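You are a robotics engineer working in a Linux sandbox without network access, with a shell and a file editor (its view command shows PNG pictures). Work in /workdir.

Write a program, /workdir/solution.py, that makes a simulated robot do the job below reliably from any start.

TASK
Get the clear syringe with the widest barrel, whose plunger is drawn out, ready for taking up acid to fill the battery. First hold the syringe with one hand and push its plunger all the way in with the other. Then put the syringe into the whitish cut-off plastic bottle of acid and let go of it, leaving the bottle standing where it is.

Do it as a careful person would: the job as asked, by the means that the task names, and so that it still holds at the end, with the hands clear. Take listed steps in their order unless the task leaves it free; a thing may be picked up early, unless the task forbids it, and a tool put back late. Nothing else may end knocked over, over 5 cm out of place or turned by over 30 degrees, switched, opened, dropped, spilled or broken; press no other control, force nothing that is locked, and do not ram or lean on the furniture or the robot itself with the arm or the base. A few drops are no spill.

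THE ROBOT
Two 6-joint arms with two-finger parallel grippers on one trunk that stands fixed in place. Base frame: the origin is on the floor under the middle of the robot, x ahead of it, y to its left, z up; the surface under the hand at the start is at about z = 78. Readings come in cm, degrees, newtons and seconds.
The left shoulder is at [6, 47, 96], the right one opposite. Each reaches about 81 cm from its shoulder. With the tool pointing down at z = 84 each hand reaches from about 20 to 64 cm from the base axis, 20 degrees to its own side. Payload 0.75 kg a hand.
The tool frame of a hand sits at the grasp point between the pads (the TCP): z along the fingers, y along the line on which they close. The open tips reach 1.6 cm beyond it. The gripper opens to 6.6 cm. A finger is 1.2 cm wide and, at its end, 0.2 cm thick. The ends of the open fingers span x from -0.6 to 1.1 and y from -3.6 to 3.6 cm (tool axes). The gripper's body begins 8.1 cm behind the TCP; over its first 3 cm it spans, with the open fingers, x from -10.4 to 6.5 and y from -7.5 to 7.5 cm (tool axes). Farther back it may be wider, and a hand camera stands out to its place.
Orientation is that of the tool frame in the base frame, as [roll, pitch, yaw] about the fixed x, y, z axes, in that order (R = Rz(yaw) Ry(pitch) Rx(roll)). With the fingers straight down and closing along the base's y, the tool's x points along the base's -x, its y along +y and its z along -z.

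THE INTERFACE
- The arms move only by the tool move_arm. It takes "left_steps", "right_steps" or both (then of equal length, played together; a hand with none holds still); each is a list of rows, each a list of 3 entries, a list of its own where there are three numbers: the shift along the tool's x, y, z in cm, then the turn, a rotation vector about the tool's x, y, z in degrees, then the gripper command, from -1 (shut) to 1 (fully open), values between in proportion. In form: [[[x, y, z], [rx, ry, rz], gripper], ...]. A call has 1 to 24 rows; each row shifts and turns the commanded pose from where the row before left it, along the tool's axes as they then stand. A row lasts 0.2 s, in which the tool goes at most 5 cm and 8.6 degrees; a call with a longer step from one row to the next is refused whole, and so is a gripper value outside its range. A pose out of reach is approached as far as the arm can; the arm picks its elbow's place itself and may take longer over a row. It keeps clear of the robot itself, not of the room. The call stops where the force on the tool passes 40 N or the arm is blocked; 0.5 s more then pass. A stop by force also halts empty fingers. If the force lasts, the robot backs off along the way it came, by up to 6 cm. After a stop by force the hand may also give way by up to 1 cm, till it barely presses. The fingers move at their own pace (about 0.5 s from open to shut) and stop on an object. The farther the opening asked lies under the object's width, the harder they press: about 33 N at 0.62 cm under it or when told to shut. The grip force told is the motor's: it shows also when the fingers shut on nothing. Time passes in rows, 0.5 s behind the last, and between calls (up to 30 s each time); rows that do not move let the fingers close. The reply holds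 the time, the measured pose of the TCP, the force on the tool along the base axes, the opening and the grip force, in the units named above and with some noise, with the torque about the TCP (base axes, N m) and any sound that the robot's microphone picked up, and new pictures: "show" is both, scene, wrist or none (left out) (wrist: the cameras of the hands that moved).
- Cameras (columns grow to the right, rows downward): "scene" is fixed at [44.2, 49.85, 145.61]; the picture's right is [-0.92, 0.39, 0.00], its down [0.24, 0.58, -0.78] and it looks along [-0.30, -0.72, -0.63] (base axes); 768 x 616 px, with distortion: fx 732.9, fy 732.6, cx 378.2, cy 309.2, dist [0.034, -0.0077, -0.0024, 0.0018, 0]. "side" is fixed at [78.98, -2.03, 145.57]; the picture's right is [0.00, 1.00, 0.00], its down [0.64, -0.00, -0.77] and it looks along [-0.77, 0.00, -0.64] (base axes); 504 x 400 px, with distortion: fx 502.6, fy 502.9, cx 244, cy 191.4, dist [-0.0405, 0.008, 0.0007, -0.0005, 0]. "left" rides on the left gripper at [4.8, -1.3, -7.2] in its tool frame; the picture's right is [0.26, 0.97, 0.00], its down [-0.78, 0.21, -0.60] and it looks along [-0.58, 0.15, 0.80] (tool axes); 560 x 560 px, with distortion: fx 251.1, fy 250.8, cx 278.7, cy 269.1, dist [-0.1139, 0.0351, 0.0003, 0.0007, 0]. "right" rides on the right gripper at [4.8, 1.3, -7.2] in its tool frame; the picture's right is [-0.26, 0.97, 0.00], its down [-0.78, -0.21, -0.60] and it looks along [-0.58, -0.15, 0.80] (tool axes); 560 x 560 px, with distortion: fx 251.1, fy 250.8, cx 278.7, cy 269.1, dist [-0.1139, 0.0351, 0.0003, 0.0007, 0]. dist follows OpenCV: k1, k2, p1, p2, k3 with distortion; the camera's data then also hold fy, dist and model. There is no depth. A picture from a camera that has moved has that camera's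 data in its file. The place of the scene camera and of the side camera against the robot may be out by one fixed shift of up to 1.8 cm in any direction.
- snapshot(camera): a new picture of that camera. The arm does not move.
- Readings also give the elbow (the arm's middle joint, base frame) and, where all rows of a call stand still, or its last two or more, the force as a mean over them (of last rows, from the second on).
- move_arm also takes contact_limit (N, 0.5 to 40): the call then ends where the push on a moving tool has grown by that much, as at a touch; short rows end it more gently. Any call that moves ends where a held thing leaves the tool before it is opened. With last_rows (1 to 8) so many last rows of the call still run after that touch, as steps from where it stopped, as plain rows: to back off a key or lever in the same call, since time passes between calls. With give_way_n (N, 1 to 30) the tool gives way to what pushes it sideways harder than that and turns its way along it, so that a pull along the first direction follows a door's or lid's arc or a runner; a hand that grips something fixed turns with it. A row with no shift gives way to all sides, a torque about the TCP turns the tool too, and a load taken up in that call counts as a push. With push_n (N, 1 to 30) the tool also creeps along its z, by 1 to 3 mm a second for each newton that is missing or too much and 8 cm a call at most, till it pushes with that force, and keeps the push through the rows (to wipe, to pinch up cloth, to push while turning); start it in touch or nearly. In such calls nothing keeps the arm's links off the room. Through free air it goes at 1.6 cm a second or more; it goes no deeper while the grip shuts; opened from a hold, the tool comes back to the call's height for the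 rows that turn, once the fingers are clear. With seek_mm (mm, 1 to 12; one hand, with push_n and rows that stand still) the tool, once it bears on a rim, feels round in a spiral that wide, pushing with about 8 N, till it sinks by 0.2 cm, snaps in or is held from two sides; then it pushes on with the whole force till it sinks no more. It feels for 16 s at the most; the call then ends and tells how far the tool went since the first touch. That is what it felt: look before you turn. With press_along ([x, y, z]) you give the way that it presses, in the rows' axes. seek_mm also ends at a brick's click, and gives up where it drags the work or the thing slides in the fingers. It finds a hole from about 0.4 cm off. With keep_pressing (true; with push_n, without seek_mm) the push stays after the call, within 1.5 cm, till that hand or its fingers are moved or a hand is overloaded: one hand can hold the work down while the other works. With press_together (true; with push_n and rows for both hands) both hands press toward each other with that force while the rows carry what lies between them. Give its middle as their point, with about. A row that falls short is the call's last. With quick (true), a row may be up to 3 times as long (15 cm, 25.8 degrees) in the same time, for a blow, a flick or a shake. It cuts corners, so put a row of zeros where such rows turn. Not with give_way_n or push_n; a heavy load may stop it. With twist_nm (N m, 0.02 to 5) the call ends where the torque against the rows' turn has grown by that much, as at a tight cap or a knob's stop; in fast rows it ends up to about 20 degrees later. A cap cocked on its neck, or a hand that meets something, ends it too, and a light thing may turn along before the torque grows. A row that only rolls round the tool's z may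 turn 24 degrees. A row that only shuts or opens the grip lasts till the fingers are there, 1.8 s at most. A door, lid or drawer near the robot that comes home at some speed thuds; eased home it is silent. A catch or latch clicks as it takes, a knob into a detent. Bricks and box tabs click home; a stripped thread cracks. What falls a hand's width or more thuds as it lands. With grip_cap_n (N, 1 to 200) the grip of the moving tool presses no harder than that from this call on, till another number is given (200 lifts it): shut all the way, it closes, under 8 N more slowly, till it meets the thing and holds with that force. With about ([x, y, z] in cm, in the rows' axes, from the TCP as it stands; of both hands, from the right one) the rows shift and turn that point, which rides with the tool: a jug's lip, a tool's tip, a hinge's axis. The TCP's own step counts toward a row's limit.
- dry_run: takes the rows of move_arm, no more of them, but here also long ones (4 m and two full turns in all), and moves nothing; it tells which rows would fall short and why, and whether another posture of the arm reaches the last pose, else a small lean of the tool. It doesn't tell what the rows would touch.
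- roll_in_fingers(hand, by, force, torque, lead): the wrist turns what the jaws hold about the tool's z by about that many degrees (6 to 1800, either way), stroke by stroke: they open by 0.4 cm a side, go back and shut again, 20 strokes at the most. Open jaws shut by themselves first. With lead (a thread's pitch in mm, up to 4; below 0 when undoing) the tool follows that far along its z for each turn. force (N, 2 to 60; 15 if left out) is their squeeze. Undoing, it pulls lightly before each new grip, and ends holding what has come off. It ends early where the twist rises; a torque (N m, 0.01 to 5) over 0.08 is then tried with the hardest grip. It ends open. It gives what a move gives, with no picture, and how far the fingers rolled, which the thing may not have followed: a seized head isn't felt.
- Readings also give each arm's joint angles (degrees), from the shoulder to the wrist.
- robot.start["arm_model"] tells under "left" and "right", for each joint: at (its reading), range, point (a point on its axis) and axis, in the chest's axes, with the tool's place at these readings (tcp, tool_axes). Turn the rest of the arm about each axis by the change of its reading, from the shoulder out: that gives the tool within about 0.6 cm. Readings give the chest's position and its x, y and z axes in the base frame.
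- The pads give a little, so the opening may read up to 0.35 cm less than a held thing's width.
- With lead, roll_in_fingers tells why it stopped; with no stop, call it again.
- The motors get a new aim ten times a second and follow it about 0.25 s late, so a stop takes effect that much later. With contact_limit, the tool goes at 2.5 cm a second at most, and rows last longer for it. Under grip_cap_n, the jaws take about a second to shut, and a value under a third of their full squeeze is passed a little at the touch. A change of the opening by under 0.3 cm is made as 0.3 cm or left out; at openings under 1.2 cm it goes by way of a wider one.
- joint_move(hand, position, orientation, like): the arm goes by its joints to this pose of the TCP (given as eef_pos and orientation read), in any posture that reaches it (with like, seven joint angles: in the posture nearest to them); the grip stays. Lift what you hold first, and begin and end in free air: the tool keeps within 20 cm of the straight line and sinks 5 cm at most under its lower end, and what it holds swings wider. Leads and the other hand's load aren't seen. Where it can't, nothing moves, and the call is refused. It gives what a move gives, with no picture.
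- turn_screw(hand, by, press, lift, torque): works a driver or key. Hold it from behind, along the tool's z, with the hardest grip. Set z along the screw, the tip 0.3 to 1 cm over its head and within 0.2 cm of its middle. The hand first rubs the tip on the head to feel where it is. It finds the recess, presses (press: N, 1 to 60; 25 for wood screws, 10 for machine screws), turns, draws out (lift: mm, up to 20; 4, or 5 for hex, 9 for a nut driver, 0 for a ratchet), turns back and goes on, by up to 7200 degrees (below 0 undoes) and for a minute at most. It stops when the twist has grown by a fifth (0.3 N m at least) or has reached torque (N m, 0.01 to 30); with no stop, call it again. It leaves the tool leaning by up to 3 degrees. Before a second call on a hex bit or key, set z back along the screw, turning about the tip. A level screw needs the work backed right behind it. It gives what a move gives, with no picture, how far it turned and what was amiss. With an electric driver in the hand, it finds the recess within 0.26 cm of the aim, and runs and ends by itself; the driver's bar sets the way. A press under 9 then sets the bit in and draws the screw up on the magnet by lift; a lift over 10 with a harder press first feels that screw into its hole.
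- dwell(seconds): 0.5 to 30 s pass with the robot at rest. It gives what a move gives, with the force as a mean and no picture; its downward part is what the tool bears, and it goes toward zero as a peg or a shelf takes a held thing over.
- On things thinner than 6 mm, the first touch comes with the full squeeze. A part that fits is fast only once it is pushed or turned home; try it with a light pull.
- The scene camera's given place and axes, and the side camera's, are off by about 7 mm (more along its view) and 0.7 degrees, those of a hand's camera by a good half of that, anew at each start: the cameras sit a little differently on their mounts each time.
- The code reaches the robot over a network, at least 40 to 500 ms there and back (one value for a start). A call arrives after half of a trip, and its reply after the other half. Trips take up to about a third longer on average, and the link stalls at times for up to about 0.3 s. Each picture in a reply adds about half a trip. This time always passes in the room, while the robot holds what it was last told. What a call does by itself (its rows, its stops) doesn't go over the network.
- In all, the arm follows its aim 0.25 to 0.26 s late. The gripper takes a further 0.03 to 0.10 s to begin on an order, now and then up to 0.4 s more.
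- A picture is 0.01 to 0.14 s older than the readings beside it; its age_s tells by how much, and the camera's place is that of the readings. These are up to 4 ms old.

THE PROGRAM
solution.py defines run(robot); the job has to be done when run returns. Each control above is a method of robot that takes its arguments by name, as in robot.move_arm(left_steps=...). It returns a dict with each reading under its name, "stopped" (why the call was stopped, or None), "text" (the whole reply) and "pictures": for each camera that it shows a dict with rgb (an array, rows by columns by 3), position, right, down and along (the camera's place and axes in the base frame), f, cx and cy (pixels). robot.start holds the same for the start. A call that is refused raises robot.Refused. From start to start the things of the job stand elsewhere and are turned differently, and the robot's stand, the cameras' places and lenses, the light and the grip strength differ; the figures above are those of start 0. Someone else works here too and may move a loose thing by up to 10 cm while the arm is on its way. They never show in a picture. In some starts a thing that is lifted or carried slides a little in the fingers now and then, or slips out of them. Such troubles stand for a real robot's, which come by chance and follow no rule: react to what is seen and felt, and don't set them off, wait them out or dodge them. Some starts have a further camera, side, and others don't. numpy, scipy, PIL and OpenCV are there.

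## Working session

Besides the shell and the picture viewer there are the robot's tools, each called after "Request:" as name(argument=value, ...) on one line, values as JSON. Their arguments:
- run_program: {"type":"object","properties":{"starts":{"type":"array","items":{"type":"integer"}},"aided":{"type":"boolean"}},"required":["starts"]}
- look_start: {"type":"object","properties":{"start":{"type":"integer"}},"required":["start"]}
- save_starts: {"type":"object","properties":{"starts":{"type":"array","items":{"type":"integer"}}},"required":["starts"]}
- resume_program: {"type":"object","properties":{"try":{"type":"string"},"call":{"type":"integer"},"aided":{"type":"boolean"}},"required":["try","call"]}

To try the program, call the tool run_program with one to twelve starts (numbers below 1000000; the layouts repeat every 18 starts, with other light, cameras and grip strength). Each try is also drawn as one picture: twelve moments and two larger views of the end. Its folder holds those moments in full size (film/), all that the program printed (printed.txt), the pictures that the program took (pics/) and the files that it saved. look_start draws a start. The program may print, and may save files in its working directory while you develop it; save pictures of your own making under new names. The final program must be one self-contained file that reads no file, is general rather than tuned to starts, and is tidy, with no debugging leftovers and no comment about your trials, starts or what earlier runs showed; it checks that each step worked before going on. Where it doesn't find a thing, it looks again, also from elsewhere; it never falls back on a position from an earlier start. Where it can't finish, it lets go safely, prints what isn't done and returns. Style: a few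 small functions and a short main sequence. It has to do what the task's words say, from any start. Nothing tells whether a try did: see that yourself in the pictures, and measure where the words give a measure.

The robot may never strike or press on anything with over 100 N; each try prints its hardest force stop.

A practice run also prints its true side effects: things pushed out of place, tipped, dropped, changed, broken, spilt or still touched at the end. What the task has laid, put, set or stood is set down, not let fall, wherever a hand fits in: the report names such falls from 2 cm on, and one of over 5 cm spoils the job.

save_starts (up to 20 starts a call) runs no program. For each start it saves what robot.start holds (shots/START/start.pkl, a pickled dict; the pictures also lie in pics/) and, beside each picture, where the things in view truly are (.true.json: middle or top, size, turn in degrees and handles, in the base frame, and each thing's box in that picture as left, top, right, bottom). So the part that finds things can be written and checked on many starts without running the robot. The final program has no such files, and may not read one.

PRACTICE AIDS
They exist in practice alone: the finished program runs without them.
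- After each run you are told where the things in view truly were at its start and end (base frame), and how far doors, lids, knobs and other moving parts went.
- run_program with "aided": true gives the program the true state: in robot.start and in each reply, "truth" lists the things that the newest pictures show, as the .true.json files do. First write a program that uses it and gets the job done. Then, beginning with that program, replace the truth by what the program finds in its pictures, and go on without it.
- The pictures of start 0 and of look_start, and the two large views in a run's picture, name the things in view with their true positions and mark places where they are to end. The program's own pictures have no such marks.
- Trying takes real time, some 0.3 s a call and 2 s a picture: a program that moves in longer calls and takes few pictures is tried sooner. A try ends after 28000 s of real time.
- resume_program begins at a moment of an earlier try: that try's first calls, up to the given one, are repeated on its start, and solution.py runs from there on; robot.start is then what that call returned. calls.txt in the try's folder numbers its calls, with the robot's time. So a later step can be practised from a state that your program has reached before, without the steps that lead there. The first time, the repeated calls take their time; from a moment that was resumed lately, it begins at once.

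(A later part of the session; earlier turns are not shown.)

Request:
run_program(starts=[26,49,50,53,1006,2022,3039,4044])

```text
start 26: the program ran to its end; ended at 182 s after 129 calls; force stops 0; side effects: none; picture: runs/010_start26/film.png
truly, at the start (base frame, cm): wide syringe middle [27.6, 23.0, 78.7], turned 156.0 degrees; wide syringe plunger middle [33.8, 20.2, 78.9], slid to 3.5 (shut 0.0, open 4.2); cut-off plastic bottle middle [40.6, 10.5, 84.3], turned -90.0 degrees; black meter lead middle [50.1, -47.2, 78.3]; red probe lead middle [50.3, -53.0, 78.2]
truly, at the end (base frame, cm): wide syringe middle [40.5, 11.0, 85.4], turned 70.0 degrees; wide syringe plunger middle [39.6, 8.5, 87.3], slid to -0.0 (shut 0.0, open 4.2); cut-off plastic bottle middle [40.2, 10.4, 84.3], turned -91.0 degrees; black meter lead middle [50.1, -47.2, 78.3]; red probe lead middle [50.3, -53.0, 78.2]; voltmeter dial middle [60.2, -46.0, 81.5], turned to 0.0 degrees (shut 0.0, open 55.0); red test probe middle [58.9, -37.3, 78.8], turned -8.0 degrees; voltmeter clip jaw middle [57.1, -33.0, 78.5], turned to -0.0 degrees (shut 0.0, open 27.0); voltmeter clip middle [57.2, -32.0, 78.5], turned 5.0 degrees
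truly, parts that move: wide syringe plunger slides from 0 (shut) to 42 (open) mm: 35 at the start, -0 to 35 on the way, -0 at the end; voltmeter dial turns from 0 (shut) to 55 (open) degrees: 0 at the start, 0 to 0 on the way, 0 at the end; voltmeter clip jaw turns from 0 (shut) to 27 (open) degrees: -0 at the start, -0 to -0 on the way, -0 at the end; tweezers arm turns from 0 (shut) to 5 (open) degrees: -0 at the start, -0 to -0 on the way, -0 at the end

start 49: the program ran to its end; ended at 157 s after 117 calls; force stops 0; side effects: none; picture: runs/010_start49/film.png
truly, at the start (base frame, cm): wide syringe middle [44.2, 1.0, 78.7], turned -88.0 degrees; wide syringe plunger middle [44.0, 7.8, 78.9], slid to 3.5 (shut 0.0, open 4.2); cut-off plastic bottle middle [37.7, -22.7, 84.3], turned -178.0 degrees; tarnished steel ruler middle [61.8, -15.0, 78.1], turned -91.0 degrees
truly, at the end (base frame, cm): wide syringe middle [37.1, -23.0, 85.3], turned -160.0 degrees; wide syringe plunger middle [39.6, -22.1, 87.3], slid to -0.0 (shut 0.0, open 4.2); cut-off plastic bottle middle [37.7, -22.7, 84.3], turned -178.0 degrees; black meter lead middle [55.1, -47.2, 78.3]; red probe lead middle [55.3, -53.0, 78.2]
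truly, parts that move: wide syringe plunger slides from 0 (shut) to 42 (open) mm: 35 at the start, -0 to 35 on the way, -0 at the end; voltmeter clip jaw turns from 0 (shut) to 27 (open) degrees: -0 at the start, -0 to -0 on the way, -0 at the end; voltmeter dial turns from 0 (shut) to 55 (open) degrees: 0 at the start, 0 to 0 on the way, 0 at the end; thin syringe plunger slides from 0 (shut) to 57 (open) mm: -0 at the start, -0 to -0 on the way, -0 at the end; tweezers arm turns from 0 (shut) to 5 (open) degrees: -0 at the start, -0 to -0 on the way, -0 at the end

start 50: the program ran to its end; ended at 168 s after 120 calls; force stops 0; side effects: none; picture: runs/010_start50/film.png
truly, at the start (base frame, cm): wide syringe middle [31.0, 18.4, 78.7], turned 174.0 degrees; wide syringe plunger middle [37.8, 17.7, 78.9], slid to 3.5 (shut 0.0, open 4.2); cut-off plastic bottle middle [41.7, -21.2, 84.3], turned -47.0 degrees; white business card middle [51.8, 20.7, 78.0], turned 0.0 degrees; blue and yellow business card middle [51.9, 15.1, 78.0], turned 0.0 degrees; tarnished steel ruler middle [56.8, -10.0, 78.1], turned -91.0 degrees; open motorcycle battery middle [66.1, 24.7, 82.4], turned -91.0 degrees; blue T-handle wrench middle [61.4, 28.3, 78.6], turned -114.0 degrees
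truly, at the end (base frame, cm): wide syringe middle [41.1, -20.9, 85.1], turned 166.0 degrees; wide syringe plunger middle [43.4, -21.4, 87.3], slid to -0.0 (shut 0.0, open 4.2); cut-off plastic bottle middle [41.7, -21.2, 84.3], turned -47.0 degrees; black meter lead middle [50.1, -42.2, 78.3]; red probe lead middle [50.3, -48.0, 78.2]; voltmeter dial middle [60.2, -41.0, 81.5], turned to 0.0 degrees (shut 0.0, open 55.0)
truly, parts that move: wide syringe plunger slides from 0 (shut) to 42 (open) mm: 35 at the start, -0 to 35 on the way, -0 at the end; voltmeter clip jaw turns from 0 (shut) to 27 (open) degrees: -0 at the start, -0 to -0 on the way, -0 at the end; tweezers arm turns from 0 (shut) to 5 (open) degrees: -0 at the start, -0 to -0 on the way, -0 at the end; voltmeter dial turns from 0 (shut) to 55 (open) degrees: 0 at the start, 0 to 0 on the way, 0 at the end; fan switch turns from -12 (shut) to 12 (open) degrees: -12 at the start, -12 to -12 on the way, -12 at the end

start 53: the program ran to its end; ended at 199 s after 119 calls; force stops 0; side effects: none; picture: runs/010_start53/film.png
truly, at the start (base frame, cm): wide syringe middle [31.6, 6.1, 78.7], turned 68.0 degrees; wide syringe plunger middle [29.0, -0.2, 78.9], slid to 3.5 (shut 0.0, open 4.2); cut-off plastic bottle middle [33.2, -16.2, 84.3], turned -91.0 degrees; blue and yellow business card middle [51.8, 10.2, 78.0], turned 1.0 degrees; white business card middle [51.8, 15.8, 78.0], turned 1.0 degrees; tarnished steel ruler middle [56.8, -15.0, 78.1], turned -91.0 degrees; voltmeter clip middle [57.2, -32.0, 78.5], turned 5.0 degrees; voltmeter clip jaw middle [57.1, -33.0, 78.5], turned to -0.0 degrees (shut 0.0, open 27.0)
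truly, at the end (base frame, cm): wide syringe middle [32.9, -16.8, 85.4], turned -108.0 degrees; wide syringe plunger middle [33.8, -14.3, 87.4], slid to -0.0 (shut 0.0, open 4.2); cut-off plastic bottle middle [33.2, -16.2, 84.3], turned -90.0 degrees; black meter lead middle [50.1, -47.2, 78.3]; red probe lead middle [50.3, -53.0, 78.2]; voltmeter dial middle [60.2, -46.0, 81.5], turned to 0.0 degrees (shut 0.0, open 55.0); red test probe middle [58.9, -37.3, 78.8], turned -8.0 degrees; voltmeter clip jaw middle [57.1, -33.0, 78.5], turned to -0.0 degrees (shut 0.0, open 27.0); voltmeter clip middle [57.2, -32.0, 78.5], turned 5.0 degrees
truly, parts that move: wide syringe plunger slides from 0 (shut) to 42 (open) mm: 35 at the start, -0 to 35 on the way, -0 at the end; voltmeter clip jaw turns from 0 (shut) to 27 (open) degrees: -0 at the start, -0 to -0 on the way, -0 at the end; tweezers arm turns from 0 (shut) to 5 (open) degrees: -0 at the start, -0 to -0 on the way, -0 at the end; voltmeter dial turns from 0 (shut) to 55 (open) degrees: 0 at the start, 0 to 0 on the way, 0 at the end

start 1006: the program ran to its end; ended at 173 s after 118 calls; force stops 0; side effects: none; picture: runs/010_start1006/film.png
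truly, at the start (base frame, cm): wide syringe middle [53.2, 8.9, 78.7], turned -7.0 degrees; wide syringe plunger middle [46.5, 9.6, 78.9], slid to 3.5 (shut 0.0, open 4.2); cut-off plastic bottle middle [60.3, -11.7, 84.3], turned -73.0 degrees
truly, at the end (base frame, cm): wide syringe middle [60.6, -12.2, 85.4], turned -60.0 degrees; wide syringe plunger middle [59.3, -10.0, 87.4], slid to -0.0 (shut 0.0, open 4.2); cut-off plastic bottle middle [60.0, -11.8, 84.3], turned -75.0 degrees
truly, parts that move: wide syringe plunger slides from 0 (shut) to 42 (open) mm: 35 at the start, -0 to 35 on the way, -0 at the end; voltmeter clip jaw turns from 0 (shut) to 27 (open) degrees: -0 at the start, -0 to -0 on the way, -0 at the end; tweezers arm turns from 0 (shut) to 5 (open) degrees: -0 at the start, -0 to -0 on the way, -0 at the end

start 2022: the program ran to its end; ended at 161 s after 120 calls; force stops 0; side effects: none; picture: runs/010_start2022/film.png
truly, at the start (base frame, cm): wide syringe middle [24.5, -8.0, 78.7], turned -101.0 degrees; wide syringe plunger middle [25.8, -1.4, 78.9], slid to 3.5 (shut 0.0, open 4.2); cut-off plastic bottle middle [35.5, -17.2, 84.3], turned -78.0 degrees; blue and yellow business card middle [51.8, 5.2, 78.0], turned 1.0 degrees; white business card middle [51.8, 10.8, 78.0], turned 1.0 degrees; tarnished steel ruler middle [56.8, -20.0, 78.1], turned -91.0 degrees; voltmeter clip middle [57.2, -37.0, 78.5], turned 5.0 degrees
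truly, at the end (base frame, cm): wide syringe middle [35.3, -17.9, 85.4], turned -94.0 degrees; wide syringe plunger middle [35.4, -15.2, 87.3], slid to -0.0 (shut 0.0, open 4.2); cut-off plastic bottle middle [35.5, -17.2, 84.3], turned -78.0 degrees; black meter lead middle [50.1, -52.2, 78.3]; red probe lead middle [50.3, -58.0, 78.2]; voltmeter clip jaw middle [57.1, -38.0, 78.5], turned to -0.0 degrees (shut 0.0, open 27.0); voltmeter clip middle [57.2, -37.0, 78.5], turned 5.0 degrees; red test probe middle [58.9, -42.3, 78.8], turned -8.0 degrees; voltmeter dial middle [60.2, -51.0, 81.5], turned to 0.0 degrees (shut 0.0, open 55.0)
truly, parts that move: wide syringe plunger slides from 0 (shut) to 42 (open) mm: 35 at the start, -0 to 35 on the way, -0 at the end; voltmeter clip jaw turns from 0 (shut) to 27 (open) degrees: -0 at the start, -0 to -0 on the way, -0 at the end; tweezers arm turns from 0 (shut) to 5 (open) degrees: -0 at the start, -0 to -0 on the way, -0 at the end; voltmeter dial turns from 0 (shut) to 55 (open) degrees: 0 at the start, 0 to 0 on the way, 0 at the end

start 3039: the program ran to its end; ended at 262 s after 188 calls; force stops 0; side effects: none; picture: runs/010_start3039/film.png
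truly, at the start (base frame, cm): wide syringe middle [40.2, 8.2, 78.7], turned -44.0 degrees; wide syringe plunger middle [35.4, 12.9, 78.9], slid to 3.5 (shut 0.0, open 4.2); cut-off plastic bottle middle [42.3, -18.0, 84.3], turned -127.0 degrees
truly, at the end (base frame, cm): wide syringe middle [42.9, -17.7, 85.3], turned 35.0 degrees; wide syringe plunger middle [40.7, -19.2, 87.3], slid to 0.05 (shut 0.0, open 4.2); cut-off plastic bottle middle [42.3, -18.0, 84.3], turned -127.0 degrees
truly, parts that move: wide syringe plunger slides from 0 (shut) to 42 (open) mm: 35 at the start, -0 to 35 on the way, 0.5 at the end; voltmeter clip jaw turns from 0 (shut) to 27 (open) degrees: -0 at the start, -0 to -0 on the way, -0 at the end; voltmeter dial turns from 0 (shut) to 55 (open) degrees: 0 at the start, 0 to 0 on the way, 0 at the end; tweezers arm turns from 0 (shut) to 5 (open) degrees: -0 at the start, -0 to -0 on the way, -0 at the end
Trouble: the plunger is not all the way in.

start 4044: the program ran to its end; ended at 318 s after 178 calls; force stops 0; side effects: none; picture: runs/010_start4044/film.png
truly, at the start (base frame, cm): wide syringe middle [25.0, 3.3, 78.7], turned 79.0 degrees; wide syringe plunger middle [23.7, -3.3, 78.9], slid to 3.5 (shut 0.0, open 4.2); cut-off plastic bottle middle [39.6, -17.7, 84.3], turned 90.0 degrees; voltmeter clip middle [57.2, -27.0, 78.5], turned 5.0 degrees; voltmeter clip jaw middle [57.1, -28.0, 78.5], turned to -0.0 degrees (shut 0.0, open 27.0); black meter lead middle [50.1, -42.2, 78.3]; red test probe middle [58.9, -32.3, 78.8], turned -8.0 degrees; blue and yellow business card middle [51.8, 15.2, 78.0], turned 1.0 degrees; tarnished steel ruler middle [56.8, -10.0, 78.1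], turned -91.0 degrees; voltmeter dial middle [60.2, -41.0, 81.5], turned to 0.0 degrees (shut 0.0, open 55.0); white business card middle [51.8, 20.8, 78.0], turned 1.0 degrees; red probe lead middle [50.3, -48.0, 78.2]
truly, at the end (base frame, cm): wide syringe middle [39.8, -17.1, 85.3], turned 73.0 degrees; wide syringe plunger middle [39.0, -19.6, 87.3], slid to -0.0 (shut 0.0, open 4.2); cut-off plastic bottle middle [39.6, -17.7, 84.3], turned 90.0 degrees; black meter lead middle [50.1, -42.2, 78.3]; red probe lead middle [50.3, -48.0, 78.2]; voltmeter dial middle [60.2, -41.0, 81.5], turned to 0.0 degrees (shut 0.0, open 55.0); red test probe middle [58.9, -32.3, 78.8], turned -8.0 degrees; voltmeter clip jaw middle [57.1, -28.0, 78.5], turned to -0.0 degrees (shut 0.0, open 27.0); voltmeter clip middle [57.2, -27.0, 78.5], turned 5.0 degrees
truly, parts that move: wide syringe plunger slides from 0 (shut) to 42 (open) mm: 35 at the start, -0 to 35 on the way, -0 at the end; voltmeter clip jaw turns from 0 (shut) to 27 (open) degrees: -0 at the start, -0 to -0 on the way, -0 at the end; voltmeter dial turns from 0 (shut) to 55 (open) degrees: 0 at the start, 0 to 0 on the way, 0 at the end; fan switch turns from -12 (shut) to 12 (open) degrees: -12 at the start, -12 to -12 on the way, -12 at the end; tweezers arm turns from 0 (shut) to 5 (open) degrees: -0 at the start, -0 to -0 on the way, -0 at the end
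Trouble: the plunger is not all the way in.
```

```bash
cd /workdir && ls && wc -l src/* && cat src/a_vision.py
```

```text
dev
pics
runs
shots
solution.py
src
start0
  305 src/a_vision.py
  147 src/b_arm.py
  309 src/c_steps.py
  761 total
"""Push the syringe's plunger in and put the syringe into the bottle of acid.

One hand (the holder) lifts the syringe by its barrel and holds it needle down. The other (the
pusher) presses the plunger home with its shut fingertips, takes the syringe over by its rear end
and lowers it into the bottle, so that no finger gets into the acid. Lengths in cm, angles in degrees.
"""
from contextlib import suppress
from itertools import product
from typing import NamedTuple

import cv2
import numpy as np
from scipy.spatial.transform import Rotation

AHEAD, LEFT, UP = np.eye(3)
TABLE = 78.0
MAT_DEPTH = 27.0                       # of the black mat along the bench's front edge
RIM, BOTTLE_HALF = TABLE + 12.3, np.array([4.9, 3.6])
CRUISE = RIM + 16                      # fingertip height at which any hand passes over the bottle

# Places along the syringe's axis (its z), from the finger flange toward the plunger.
NEEDLE, HUB, BARREL_GRIP, REAR_GRIP, THUMB_REST = -9.2, -6.3, -3.0, -0.7, 1.2
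STROKE, AXIS_HEIGHT = 4.2, 0.75

# In the tool frame: the point between the fingertips, and one finger's edge as its camera sees it.
TIP = np.array([0.25, 0.0, 1.6])
FINGER_EDGE = np.array([[1.5, 2.11, -2.75], [0.74, 0.02, 1.55], [-0.24, 0.05, 1.65],
                        [-2.83, 0.71, -5.29], [-2.64, 0.72, -5.69]])
# Outermost points of the fingers, gripper body, cameras and wrist, from the fingertips.
HAND = np.array([[x, side * y, z] for side in (-1, 1) for x, y, z in [
    (0, 2.5, -1.5), (0, 6, -6), (3, 3, -7), (-3, 3, -7), (6.5, 1.5, -8.5), (3.5, 7.5, -9.7), (-3.5, 7.5, -9.7),
    (-7, 2.5, -9.7), (-10.7, 2.5, -9.7), (-11.5, 2.5, -14), (4, 4, -16), (-4, 4, -16), (5, 5, -22), (-5, 5, -22)]])
OPEN, STILL = 6.6, [[0, 0, 0], [0, 0, 0]]

CLEAR, PARTLY = 0.58, 0.42             # scores from which a whole or a partly hidden outline is believed
TOO_HARD = 7.0                         # cost from which a plan is not taken
ATTEMPTS = 7

RANDOM = np.random.default_rng(0)


class Trouble(Exception):
    """A step did not work."""


# ---------------------------------------------------------------- geometry

class Pose(NamedTuple):
    p: np.ndarray
    R: np.ndarray

    @property
    def z(self):
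        return self.R[:, 2]

    def at(self, points):
        return self.p + np.asarray(points) @ self.R.T

    def moved(self, shift):
        return Pose(self.p + shift, self.R)

    def advanced(self, distance):
        return self.moved(distance * self.z)

    def inverse(self):
        return Pose(-self.p @ self.R, self.R.T)

    def __matmul__(self, other):
        return Pose(self.at(other.p), self.R @ other.R)


class Seen(NamedTuple):
    score: float
    pose: Pose
    drawn: float = 0.0


class Plan(NamedTuple):
    cost: float
    pose: Pose


class Bench(NamedTuple):
    front: float
    bottle: Pose


def unit(v):
    return v / np.linalg.norm(v, axis=-1, keepdims=True)


def level(v):
    return unit(v * [1, 1, 0])


def turn(rotation_vector):
    return Rotation.from_rotvec(rotation_vector, degrees=True).as_matrix()


def frame(z, x):
    """Axes with this z, and x as near to the given one as can be."""
    z = unit(z)
    x = unit(x - (x @ z) * z)
    return np.column_stack([x, np.cross(z, x), z])


def leaning(way, angle):
    """Straight down, tilted by an angle toward a level direction."""
    return turn(angle * np.cross(way, UP)) @ -UP


def apart(a, b):
    return np.linalg.norm((a - b)[..., :2], axis=-1)


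def circle(count):
    angles = np.arange(count) * 2 * np.pi / count
    return np.column_stack([np.cos(angles), np.sin(angles), 0 * angles])


def prism(section, *levels):
    """Corners of a solid that has this section at each (scale, height)."""
    return np.vstack([section * scale + UP * height for scale, height in levels])


def bench_grid(step):
    x, y = np.meshgrid(np.arange(16, 85, step), np.arange(-60, 60, step), indexing="ij")
    return np.stack([x, y, np.full_like(x, TABLE)], axis=-1)


def best(sightings):
    return max(sightings, key=lambda seen: seen.score, default=Seen(0.0, None))


def clear(seen, thing, score=CLEAR):
    if seen.score < score:
        raise Trouble(f"the {thing} is not to be seen where it should be")
    return seen


def cheapest(plans):
    return min(plans, key=lambda plan: plan.cost)


# ---------------------------------------------------------------- seeing

class View:
    """A picture and its camera."""

    def __init__(self, picture, shift=0.0):
        self.camera = picture
        self.place = np.asarray(picture["position"]) + shift
        self.axes = np.array([picture[name] for name in ("right", "down", "along")])
        self.rgb = cv2.GaussianBlur(np.float32(picture["rgb"]), (0, 0), 0.7)
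        self.light = self.rgb[..., 1:].mean(axis=2)

    def project(self, points):
        c = self.camera
        x, y, depth = np.moveaxis((points - self.place) @ self.axes.T, -1, 0)
        x, y = x / np.maximum(depth, 0.1), y / np.maximum(depth, 0.1)
        k1, k2, p1, p2, k3 = c.get("dist", np.zeros(5))
        r2 = np.minimum(x * x + y * y, 3.0)
        gain = 1 + r2 * (k1 + r2 * (k2 + r2 * k3))
        u = x * gain + 2 * p1 * x * y + p2 * (r2 + 2 * x * x)
        v = y * gain + 2 * p2 * x * y + p1 * (r2 + 2 * y * y)
        return np.stack([c["f"] * u + c["cx"], c.get("fy", c["f"]) * v + c["cy"]], axis=-1)

    def light_at(self, points):
        return sample(self.light, self.project(points))


def sample(image, pixels):
    """The image's values at these pixels; NaN outside it."""
    table = np.float32(np.clip(pixels, -9, 9999)).reshape(-1, pixels.shape[-2], 2)
    return cv2.remap(image, table, None, cv2.INTER_LINEAR, borderValue=np.nan).reshape(pixels.shape[:-1])


def contrast(inside, outside):
    step = np.nan_to_num(inside - outside)
    return step / (np.abs(step) + 25)


def peaks(values, size, count):
    """Indices of the highest local maxima."""
    values = np.float32(np.nan_to_num(values))
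    rows, columns = np.nonzero((values >= cv2.dilate(values, np.ones((size, size)))) & (values > 0))
    order = np.argsort(-values[rows, columns])[:count]
    return rows[order], columns[order]


def outline(parts, solid):
    """Points round convex parts (or along open lines), as weights of the corners, with outward normals."""
    corners = np.float32(np.vstack(parts))
    chains = np.split(np.arange(len(corners)), np.cumsum([len(part) for part in parts])[:-1])
    if solid:
        hulls = [chain[cv2.convexHull(corners[chain], returnPoints=False)[:, 0]] for chain in chains]
        chains = [np.append(hull, hull[0]) for hull in hulls]
    gap = max(sum(cv2.arcLength(corners[chain], False) for chain in chains) / 150, 1e-3)
    weights, normals, one = [np.zeros(len(corners))], [np.zeros(2)], np.eye(len(corners))
    for chain in chains:
        sides = np.diff(corners[chain], axis=0)
        lengths = np.linalg.norm(sides, axis=1)
        ends = np.cumsum(lengths)
        others = [corners[other] for other in chains if solid and other is not chain]
        for way in np.arange(gap / 2, ends[-1], gap):
            i = np.searchsorted(ends, way)
            share = (ends[i] - way) / lengths[i]
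            weight = share * one[chain[i]] + (1 - share) * one[chain[i + 1]]
            if all(cv2.pointPolygonTest(other, tuple(weight @ corners), True) < -0.5 for other in others):
                weights.append(weight)
                normals.append(sides[i, ::-1] * [1, -1] / lengths[i])
    return np.array(weights), np.array(normals)


def fit(view, shape, spread, solid=True, rounds=20, count=400):
    """The parameters near zero at which a shape's outline is most clearly light inside and dark outside."""
    mean, covariance = np.zeros(len(spread)), np.eye(len(spread))
    for k in range(rounds):
        tries = RANDOM.multivariate_normal(mean, covariance, count * (5 if k < 2 else 1))
        tries[0] = mean
        parts = [view.project(part) for part in shape(tries * spread)]
        weights, normals = outline([part[0] for part in parts], solid)
        pixels = weights @ np.concatenate(parts, axis=1)
        across = normals * np.clip(np.std(((pixels - pixels[0]) * normals).sum(axis=2)), 1.2, 6)
        scores = contrast(sample(view.light, pixels - across), sample(view.light, pixels + across)).mean(axis=1)
        elite = tries[np.argsort(0.002 * (tries ** 2).sum(axis=1) - scores)[:count // 10]]
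        covariance = 0.7 * (elite - mean).T @ (elite - mean) / len(elite) + 0.3 * covariance
        mean = elite.mean(axis=0)
    return mean * spread, float(scores[0])


def fit_pose(view, parts, guess, spread):
    """Fit a solid near a guessed pose; spread is for shifts and turns along its own axes, then for its shape."""
    def shape(q):
        axes = (guess.R @ turn(q[:, 3:6])).transpose(0, 2, 1)
        return [part @ axes + guess.at(q[:, None, :3]) for part in parts(q[:, 6:])]
    q, score = fit(view, shape, spread)
    return score, guess @ Pose(q[:3], turn(q[3:6])), q[6:]


def fit_syringe(view, guess, drawn, shifts, turns, slide=0.0):
    def parts(extra):
        out = np.clip(drawn + extra, 0, STROKE)[:, :, None] * UP
        flange = np.array([[1.4, 0.8, 0], [-1.4, 0.8, 0], [-1.4, -0.8, 0], [1.4, -0.8, 0]])
        return [prism(circle(16), (0.77, THUMB_REST), (0.77, THUMB_REST - 0.18)) + out,
                prism(circle(4), (0.33, THUMB_REST - 0.18), (0.33, -4.72)) + out,
                prism(flange, (1, 0), (1, -0.15)), prism(circle(8), (0.37, HUB + 0.6), (0.2, HUB - 0.7))]
    score, pose, extra = fit_pose(view, parts, guess, [*shifts, *turns, slide])
    return Seen(score, pose, np.clip(drawn + extra[0], 0, STROKE))


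def fit_bottle(view, guess, shifts, yaw):
    section = np.sign(circle(24)) * np.abs(circle(24)) ** 0.7 * [*BOTTLE_HALF, 0]
    body = prism(section, (0.9, 0), (1, 0.8), (1, RIM - TABLE))
    return Seen(*fit_pose(view, lambda extra: [body], guess, [*shifts, 0, 0, yaw])[:2])


def fit_fingers(view, tips, width):
    """How far the open fingers lie from where their camera should see them, along the tool's axes."""
    def shape(q):
        return [tips.at((FINGER_EDGE[::side] + width / 2 * LEFT) * [1, side, 1] - TIP + q[:, None]) for side in (-1, 1)]
    return fit(view, shape, np.full(3, 0.4), solid=False)


def search_syringe(view):
    """Look over the whole bench for a turquoise hub with a white plunger in line with it."""
    grid, ways = bench_grid(0.2) + AXIS_HEIGHT * UP, circle(180)
    tint = np.nan_to_num(sample(view.rgb[..., 1:].min(axis=2) - view.rgb[..., 0], view.project(grid)))
    tint = cv2.GaussianBlur(tint, (0, 0), 1.5) - cv2.GaussianBlur(tint, (0, 0), 6)
    spots = peaks(tint, 9, 60)
    rods = np.arange(2, 11, 0.3)[:, None, None] * ways
    aside = np.cross(UP, ways)
    guesses = []
    for hub, strength in zip(grid[spots], tint[spots]):
        beside = np.maximum(view.light_at(hub + rods + aside), view.light_at(hub + rods - aside))
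        ridge = np.nan_to_num(view.light_at(hub + rods) - beside).mean(axis=0)
        way = ridge.argmax()
        guesses.append(Seen(ridge[way] * strength ** 0.5, Pose(hub - HUB * ways[way], frame(ways[way], aside[way]))))
    guesses.sort(key=lambda guess: -guess.score)
    return best(fit_syringe(view, guess.pose, drawn, [0.2, 0.5, 0.3], [1, 2, 3], 0.6)
                for guess, drawn in product(guesses[:3], (0.5, STROKE - 1)))


def search_bottle(view):
    """Look over the whole bench for a pale column that stands on the dark mat."""
    grid = bench_grid(0.7)
    near = level(view.place - grid)
    aside = np.cross(UP, near)
    wall = [view.light_at(grid + 3 * near + side * aside + height * UP)
            for side, height in product((-2.5, 0, 2.5), (1.5, 4.5, 7.5, 10.5))]
    mat = [view.light_at(grid + 6.5 * (x * aside + y * near)) for x, y, _ in circle(12)[:7]]
    pale, dark = np.sort(wall, axis=0)[2], np.sort(mat, axis=0)[3]
    return best(fit_bottle(view, Pose(foot, turn(yaw * UP)), [1.2, 1.2, 0.3], 25)
                for foot, yaw in product(grid[peaks((pale - dark) / (dark + 30), 11, 4)], (0, 90)))


def mat_front(views):
    """The x of the bench's front edge, from where the black mat meets the brown wood behind it."""
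    grid = bench_grid(0.5)[:, 40:180]
    brown = 0
    for view in views:
        tint = (view.rgb[..., 0] - view.light) / (view.rgb[..., 0] + view.light + 40)
        top = sample(np.clip(tint, -0.03, 0.15), view.project(grid))
        brown += np.nan_to_num(top[6:] - top[:-6]).mean(axis=1)
    return grid[3 + np.convolve(brown, np.ones(5), "same").argmax(), 0, 0] - MAT_DEPTH
```

```bash
cd /workdir && cat src/b_arm.py
```

```text
# ---------------------------------------------------------------- moving

def snapshot(robot, camera):
    return robot.snapshot(camera=camera)["pictures"][camera]


class Arm:
    """One arm and what it holds. Its poses are those of the point between the fingertips."""

    def __init__(self, robot, name, readings):
        self.robot, self.name, self.readings = robot, name, readings
        model = readings["arm_model"][name]
        joints = np.array([*model["point"][1::2], model["tcp"]])
        self.shoulder = joints[0] + readings["chest position"]
        self.side = np.sign(self.shoulder[1])
        self.upper, self.fore, self.hand = np.linalg.norm(np.diff(joints, axis=0), axis=1)
        self.home = Pose(self.shoulder + [22, -5 * self.side, 14], frame(-UP, -AHEAD))
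        self.aim, self.opening = self.pose, OPEN
        self.camera_error = None
        self.held = None

    @property
    def pose(self):
        axes = Rotation.from_euler("xyz", self.readings[self.name + "_orientation"], degrees=True).as_matrix()
        return Pose(self.readings[self.name + "_eef_pos"] + axes @ TIP, axes)

    @property
    def width(self):
        return self.readings[self.name + "_grip_width"]

    @property
    def syringe(self):
        return self.pose @ self.held

    def outward(self, point):
        return level(point - self.shoulder)

    def view(self):
        self.play([STILL])
        return View(snapshot(self.robot, self.name), -self.pose.R @ self.camera_error)

    def posture(self, pose):
        """The wrist's distance from the shoulder, the upper arm's lean and the three wrist angles."""
        wrist = pose.at(-TIP - self.hand * UP) - self.shoulder
        reach = np.linalg.norm(wrist)
        links = np.array([self.upper, self.fore])
        bends = np.arccos(np.clip((links ** 2 + reach ** 2 - links[::-1] ** 2) / (2 * links * reach), -1, 1))
        upper, fore = np.arccos(wrist[2] / reach) + bends * [-1, 1]
        forearm = Rotation.from_euler("ZY", [np.arctan2(wrist[1], wrist[0]), fore]).as_matrix()
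        m = forearm.T @ pose.R
        return reach, *np.degrees([upper, np.arctan2(m[1, 2], m[0, 2]), np.arccos(np.clip(m[2, 2], -1, 1)),
                                   np.arctan2(m[2, 1], -m[2, 0])])

    def strain(self, pose):
        """Zero for a pose that the arm takes with ease, else about how many cm it lies beyond that."""
        reach, upper, swivel, pitch, roll = self.posture(pose)
        angles = np.array([upper - 64, abs(swivel) - 160, pitch - 118, 25 - pitch, abs(roll) - 168])
        return max(reach - 57.5, 22 - reach, 0) + np.maximum(angles, 0).sum() / 4

    def path(self, goal, count):
        """Poses on a straight line to the goal, kept within reach and within the wrist's roll."""
        first, last = (np.array(self.posture(pose))[[2, 4]] for pose in (self.aim, goal))
        if abs(last[1] - first[1]) > 338:
            last[1] += 360 * np.sign(first[1])
        poses = [self.aim]
        for t in np.arange(1, count + 1) / count:
            z = (1 - t) * self.aim.z + t * goal.z
            pose = Pose((1 - t) * self.aim.p + t * goal.p, frame(z, poses[-1].R[:, 0]))
            pose = pose.moved(-max(self.posture(pose)[0] - 59.5, 0) * self.outward(pose.p))
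            _, _, swivel, _, roll = self.posture(pose)
            wanted = np.clip((1 - t) * first.sum() + t * last.sum() - swivel, -172, 172)
            poses.append(Pose(pose.p, pose.R @ turn((wanted - roll) * UP)))
        return poses

    def rows(self, goal, step):
        count = int(np.linalg.norm(goal.p - self.aim.p) / step) + 1
        while count < 200:
            poses = self.path(goal, count)
            tools = [Pose(pose.at(-TIP), pose.R) for pose in poses]
            steps = [before.inverse() @ after for before, after in zip(tools, tools[1:])]
            rows = np.array([[p, Rotation.from_matrix(R).as_rotvec(degrees=True)] for p, R in steps])
            excess = (np.linalg.norm(rows, axis=2) / [4.8, 8]).max()
            if excess <= 1:
                return poses[-1], rows.tolist()
            count = int(count * excess) + 1
        raise Trouble(f"the {self.name} arm has no smooth way to its goal")

    def play(self, rows):
        rows = [[*row, 2 * self.opening / OPEN - 1] for row in rows]
        for first in range(0, len(rows), 24):
            self.readings.update(self.robot.move_arm(**{self.name + "_steps": rows[first:first + 24]}))
            stopped = self.readings["stopped"]
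            if stopped:
                self.aim = self.pose
            if self.held is not None and self.width < 0.3:
                self.held = None
                raise Trouble(f"the syringe has left the {self.name} hand")
            if stopped:
                raise Trouble(f"the {self.name} arm was stopped: {stopped}")

    def go(self, goal, step=2.5):
        self.aim, rows = self.rows(goal, step)
        self.play(rows)

    def grip(self, opening):
        self.opening, self.held = opening, None
        self.play([STILL] * 3)

    def nudge(self, goal, advance, slack=0.01):
        """Advance the aim along the goal's axis and centre on it, by the wrist: the big joints stick."""
        gap = goal.p - self.pose.p
        gap -= (gap @ goal.z) * goal.z
        gap *= 0.8 * (1 - slack / max(np.linalg.norm(gap), slack))
        swing = np.degrees(np.cross(goal.z, gap) / (self.hand + TIP[2]))
        swing /= max(np.linalg.norm(swing), 1)
        roll = Rotation.from_matrix(goal.R @ self.pose.R.T).as_rotvec(degrees=True) @ self.aim.z
        self.go(Pose(self.aim.p + gap + advance * goal.z, turn(swing + roll * self.aim.z) @ self.aim.R), 0.5)

    def ease(self, goal):
        """Creep along the goal's axis up to it."""
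        for _ in range(30):
            ahead = (goal.p - self.pose.p) @ goal.z
            if ahead < 0.15:
                return
            if (self.aim.p - self.pose.p) @ goal.z > 2.5:
                break
            self.nudge(goal, min(ahead, max(1.0, ahead / 2)))
        raise Trouble(f"the {self.name} hand met something on its way")

    def withdraw(self, distance):
        self.go(self.pose.advanced(-distance), 1.0)

    def travel(self, goal):
        """Go over the bottle's height, and come down along the goal's axis."""
        def raised(pose):
            return pose.moved(max(CRUISE - pose.p[2], 0) * UP)
        if self.aim.p[2] < CRUISE - 1:
            self.go(raised(self.aim))
        if goal.p[2] < CRUISE - 1:
            self.go(raised(goal))
        self.go(goal)

    def park(self):
        if np.linalg.norm(self.pose.p - self.home.p) > 3:
            self.travel(self.home)
```

```bash
cd /workdir && cat src/c_steps.py
```

```text
# ---------------------------------------------------------------- planning

def crowding(points, bench):
    """By how many cm these points come too near the bottle."""
    return np.minimum(8.5 - apart(points, bench.bottle.p), RIM + 3 - points[:, 2]).max(initial=0)


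def behind(syringe, place, side):
    """The pose of a hand in line with the syringe that would close on the flange's long edges."""
    return syringe @ Pose(place * UP, frame(-UP, side * AHEAD))


def plan_grasp(arm, syringe, bench):
    def plan(along, across):
        axes = turn(along * np.cross(way, UP) + across * way) @ frame(-UP, way)
        pose = Pose(spot, axes)
        awkward = arm.strain(pose) + arm.strain(pose.advanced(-8)) + crowding(pose.at(HAND), bench)
        return Plan(awkward + max(along / 10, -along / 5) + abs(across) / 8, pose)
    way, spot = level(syringe.z), np.array([*syringe.at(BARREL_GRIP * UP)[:2], TABLE])
    return cheapest(plan(*leans) for leans in product(range(-10, 21, 5), range(-15, 16, 5)))


def plan_presenting(holder, pusher, bench):
    """The holder's pose with the plunger up, and which way round the pusher comes (see behind)."""
    def plan(depth, y, height, lean, azimuth, side):
        flange = np.array([bench.front + depth, y, TABLE + height])
        axes = frame(-leaning(pusher.outward(flange), lean), turn(-holder.side * azimuth * UP) @ AHEAD)
        syringe = Pose(flange, axes @ frame(holder.held.z, UP).T @ holder.held.R)
        hold, high, low = syringe @ holder.held.inverse(), behind(syringe, 9, side), behind(syringe, -2, side)
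        points = np.vstack([hold.at(HAND), low.at(HAND), syringe.at(NEEDLE * UP)])
        sight = low.R @ [-0.35, 0, 1]
        backdrop = flange - height * sight / sight[2]
        awkward = holder.strain(hold) + pusher.strain(high) + pusher.strain(low)
        close = crowding(points, bench) + max(TABLE + 4.5 - points[:, 2].min(), 0)
        glare = max(abs(backdrop[0] - bench.front - MAT_DEPTH / 2) - 7, 13 - apart(backdrop, bench.bottle.p), 0)
        liking = lean / 10 + height / 10 + abs(azimuth - 90) / 60 + abs(depth - 12) / 10
        return Plan(awkward + 2 * close + glare / 4 + liking, hold), side
    options = product((4, 8, 12), range(-20, 21, 5), (18, 21, 25), (0, 10, 20, 30), (75, 90, 105), (-1, 1))
    plan, side = min((plan(*option) for option in options), key=lambda choice: choice[0].cost)
    return plan.pose, side


def plan_dip(arm, bottle):
    """The syringe's pose in the bottle, leaning no more than the arm needs."""
    def plan(lean):
        syringe = Pose(middle, frame(-leaning(arm.outward(middle), lean), arm.outward(middle))).advanced(2.6)
        return Plan(lean / 8 + sum(arm.strain(behind(syringe, place, -1)) for place in (-1, 13)), syringe)
    middle = np.array([*bottle.p[:2], RIM - 3])
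    return cheapest(map(plan, range(0, 33, 2)))


def plan_laying(arm, bench):
    """The hand's pose with the syringe's needle on the middle of the mat, lying as flat as can be."""
    def plan(depth, y, yaw, tilt):
        axes = turn(yaw * UP) @ turn(-tilt * LEFT) @ frame(-UP, AHEAD)
        ends = holder_ends @ axes.T
        tips = np.array([bench.front + depth, y, TABLE + AXIS_HEIGHT]) - [*ends.mean(axis=0)[:2], ends[:, 2].min()]
        pose = Pose(tips, axes)
        points = np.vstack([pose.at(HAND), tips + ends])
        close = crowding(points, bench) + max(TABLE + 0.7 - points[:, 2].min(), 0)
        return Plan(arm.strain(pose) + 3 * close + np.ptp(ends[:, 2]) + abs(y) / 10, pose)
    holder_ends = arm.held.at([NEEDLE * UP, THUMB_REST * UP])
    options = product((8, 13, 18), range(-18, 19, 6), range(0, 360, 45), range(-70, 71, 10))
    return cheapest(plan(*option) for option in options)


# ---------------------------------------------------------------- the steps

def calibrate(arm):
    """Find how the hand's camera truly sits, from its dark fingers against the light room."""
    arm.grip(OPEN)
    wrist, pictures = arm.aim.advanced(-arm.hand), []
    for tilt in (15, 30, 45):
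        arm.go(Pose(wrist.p, turn(-tilt * LEFT) @ wrist.R).advanced(arm.hand))
        pictures.append(snapshot(arm.robot, arm.name))
    lightest = dict(pictures[-1], rgb=np.max([picture["rgb"] for picture in pictures], axis=0))
    error, score = fit_fingers(View(lightest), arm.pose, arm.width)
    clear(Seen(score, arm.pose), f"{arm.name} hand")
    arm.camera_error = error


def fixed_views(robot):
    return [View(snapshot(robot, camera)) for camera in ("scene", "side") if camera in robot.start["pictures"]]


def looks(arms):
    """Sets of views of the bench: by the fixed cameras, again with both arms aside, then by each free hand."""
    yield fixed_views(arms[0].robot)
    for arm in arms:
        arm.park()
    yield fixed_views(arms[0].robot)
    for arm in arms:
        views = []
        for x, y in [(30, 28), (45, 25), (42, 5), (28, 0)] if arm.held is None else []:
            arm.travel(Pose(np.array([x, arm.side * y, CRUISE]), frame(leaning(AHEAD, 10), -AHEAD)))
            views.append(arm.view())
        arm.park()
        yield views


def find(search, thing, arms):
    for views in looks(arms):
        seen = best(map(search, views))
        if seen.score >= CLEAR:
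            return seen.pose
    raise Trouble(f"the {thing} is nowhere to be seen")


def survey(arms):
    for arm in arms:
        if arm.camera_error is None:
            calibrate(arm)
        if arm.held is None:
            arm.park()
    front = mat_front(map(View, arms[0].robot.start["pictures"].values()))
    return Bench(front, find(search_bottle, "bottle", arms))


def check_held(arm, drawn):
    """See how the syringe sits in the hand."""
    seen = fit_syringe(arm.view(), arm.syringe, drawn, [0.2, 0.15, 0.6], [3, 4, 6])
    if seen.score > PARTLY:
        arm.held = arm.pose.inverse() @ seen.pose


def plunger_gap(arm):
    view = arm.view()
    return best(fit_syringe(view, arm.syringe, drawn, [0.1, 0.15, 0.6], [4, 2, 3], 0.7) for drawn in (0.3, 1.6, 3)).drawn


def touch_down(arm, goal):
    """Creep to a pose on the bench until the hand lags because the bench bears it, then take the load off."""
    arm.ease(goal.advanced(-1.2))
    free = max(arm.pose.p[2] - arm.aim.p[2], 0.4)
    for _ in range(11):
        height = arm.pose.p[2]
        arm.nudge(goal, 0.3)
        lag = arm.pose.p[2] - arm.aim.p[2]
        if height - 0.1 < arm.pose.p[2] < goal.p[2] + 0.7 and lag > free + 0.25:
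            return arm.go(arm.aim.moved(lag * UP))
    raise Trouble(f"the {arm.name} hand did not come down on the bench")


def pick_up(arm, syringe, bench):
    arm.grip(3.0)
    arm.travel(plan_grasp(arm, syringe, bench).pose.advanced(-9))
    seen = clear(search_syringe(arm.view()), "syringe")
    if apart(seen.pose.p, syringe.p) > 6 or seen.pose.z @ syringe.z < 0.9:
        raise Trouble("the syringe has been moved")
    arm.go(plan_grasp(arm, seen.pose, bench).pose.advanced(-4), 1.0)
    seen = clear(fit_syringe(arm.view(), seen.pose, seen.drawn, [0.6, 0.5, 0.6], [2, 3, 3], 0.3), "syringe")
    spot = seen.pose.at(BARREL_GRIP * UP)
    grasp = Pose(spot, frame(arm.aim.z, seen.pose.z))
    touch_down(arm, grasp.advanced(AXIS_HEIGHT + 0.2))
    arm.grip(0)
    if not 0.8 < arm.width < 1.8:
        arm.grip(4.0)
        raise Trouble("the fingers missed the barrel")
    arm.held = grasp.advanced(AXIS_HEIGHT).inverse() @ seen.pose
    arm.withdraw(4.5)
    check_held(arm, seen.drawn)
    if not 1.8 < arm.held.p @ arm.held.z < 5:
        raise Trouble("the fingers are not on the middle of the barrel")
    return seen.drawn


def lay_down(arm, bench):
    goal = plan_laying(arm, bench).pose
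    arm.travel(goal.moved(4 * UP))
    arm.go(goal.moved(-0.7 * UP), 0.4)
    arm.grip(3.0)
    arm.withdraw(5)
    arm.park()


def choose_hands(arms, bench):
    """Holder, pusher and the syringe's pose. The pusher first brings it over if only it reaches it."""
    def effort(roles):
        return min(plan_grasp(roles[0], syringe, bench).cost, TOO_HARD) + plan_dip(roles[1], bench.bottle).cost
    syringe = find(search_syringe, "syringe", arms)
    holder, pusher = min(arms, arms[::-1], key=effort)
    if plan_grasp(holder, syringe, bench).cost > max(TOO_HARD, plan_grasp(pusher, syringe, bench).cost):
        pick_up(pusher, syringe, bench)
        lay_down(pusher, bench)
        syringe = find(search_syringe, "syringe", arms)
    return holder, pusher, syringe


def line_up(holder, pusher, place, side, drawn):
    """Bring the open pusher behind the syringe. Gives the syringe's pose in the holder as the pusher sees it."""
    held = holder.held
    for back, shift in ((3.0, 1.3), (0, 0.5)):
        goal = behind(holder.pose @ held, place + back, side)
        pusher.go(goal, 1.0)
        seen = fit_syringe(pusher.view(), holder.pose @ held, drawn, [shift, shift, 0.7], [3, 3, 8])
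        held = holder.pose.inverse() @ clear(seen, "syringe").pose
    return held


def present(holder, pusher, bench):
    pose, side = plan_presenting(holder, pusher, bench)
    holder.travel(pose)
    pusher.grip(4.0)
    pusher.travel(behind(holder.syringe, 14, side))
    return side


def push_plunger(holder, pusher, side, drawn):
    """Press on the thumb rest until it goes no farther, and see that the plunger is home."""
    held = line_up(holder, pusher, THUMB_REST + drawn + 2.5, side, drawn)
    pusher.grip(0)
    pusher.ease(behind(holder.pose @ held, THUMB_REST + drawn + 0.3, side))
    places = []
    for _ in range(22):
        pusher.nudge(behind(holder.pose @ held, 0, side), 0.7, slack=0.25)
        places.append((holder.pose @ held).inverse().at(pusher.pose.p)[2])
        stalled = sum(place < places[-1] + 0.25 for place in places) - 1
        if places[-1] < THUMB_REST - 1.5 or stalled >= (2 if places[-1] < THUMB_REST + 0.8 else 7):
            break
    pusher.withdraw(4)
    if plunger_gap(holder) > 0.3:
        raise Trouble("the plunger is not all the way in")


def take_over(holder, pusher, side):
    pusher.grip(4.0)
    held = line_up(holder, pusher, THUMB_REST + 1.5, side, 0)
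    grasp = behind(holder.pose @ held, REAR_GRIP, side)
    pusher.ease(grasp)
    pusher.grip(0)
    if not 1.1 < pusher.width < 2.1:
        pusher.grip(4.0)
        raise Trouble("the fingers missed the flange")
    holder.grip(4.0)
    pusher.held = grasp.inverse() @ holder.pose @ held
    holder.withdraw(8)
    holder.park()


def look_at_bottle(arm, bottle):
    """Bring the hand over the bottle. Gives its view, and the bottle's pose in that view."""
    arm.travel(behind(plan_dip(arm, bottle).pose, 17, -1))
    view = arm.view()
    seen = best(fit_bottle(view, bottle.moved(2.5 * way), [1.2, 1.2, 0.4], 8) for way in circle(5))
    return view, clear(seen, "bottle", PARTLY).pose


def put_into_bottle(arm, bottle):
    def dip():
        syringe = plan_dip(arm, bottle).pose
        return Pose(syringe.p, frame(syringe.z, -arm.held.R[0, 0] * syringe.R[:, 0])) @ arm.held.inverse()
    bottle = look_at_bottle(arm, bottle)[1]
    check_held(arm, 0)
    arm.go(dip().advanced(-13), 1.0)
    for distance in (7, 0):
        bottle = fit_bottle(arm.view(), bottle, [0.5, 0.5, 0.2], 3).pose
        arm.ease(dip().advanced(-distance))
    arm.grip(arm.width + 0.9)
    arm.go(arm.pose.moved(5 * UP), 1.0)


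def in_bottle(arm, bottle):
    """Whether the syringe is seen afloat in the bottle, leaning whichever way."""
    view, bottle = look_at_bottle(arm, bottle)
    guesses = (Pose(bottle.p + 7.3 * UP, frame(way + UP, np.cross(UP, way))).advanced(4.4) for way in circle(10))
    return best(fit_syringe(view, guess, 0, [0.6, 0.6, 0.4], [8, 8, 40]) for guess in guesses).score > 0


def back_off(arms):
    """Draw the hands out of whatever they were at, the empty ones first."""
    for arm in sorted(arms, key=lambda arm: arm.held is not None):
        with suppress(Trouble):
            if arm.held is None:
                arm.grip(max(arm.opening, 2.4))
            if arm.pose.z[2] < -0.7 and arm.pose.p[2] < CRUISE + 2:
                arm.withdraw(10)


def prepare(arms, bench):
    """Get the plunger pushed in. Gives the hand that then holds the syringe by its rear end."""
    for arm in arms:
        if arm.held is not None:
            if arm.held.z[2] < -0.9 and plan_dip(arm, bench.bottle).cost < TOO_HARD:
                return arm
            lay_down(arm, bench)
    holder, pusher, syringe = choose_hands(arms, bench)
    drawn = pick_up(holder, syringe, bench)
    side = present(holder, pusher, bench)
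    push_plunger(holder, pusher, side, drawn)
    take_over(holder, pusher, side)
    return pusher


def run(robot):
    readings = dict(robot.start)
    arms = [Arm(robot, name, readings) for name in ("left", "right")]
    for _ in range(ATTEMPTS):
        try:
            bench = survey(arms)
            arm = prepare(arms, bench)
            put_into_bottle(arm, bench.bottle)
            in_bottle(arm, bench.bottle)
            arm.park()
            return
        except Trouble as trouble:
            print(f"Trouble: {trouble}.")
            back_off(arms)
```

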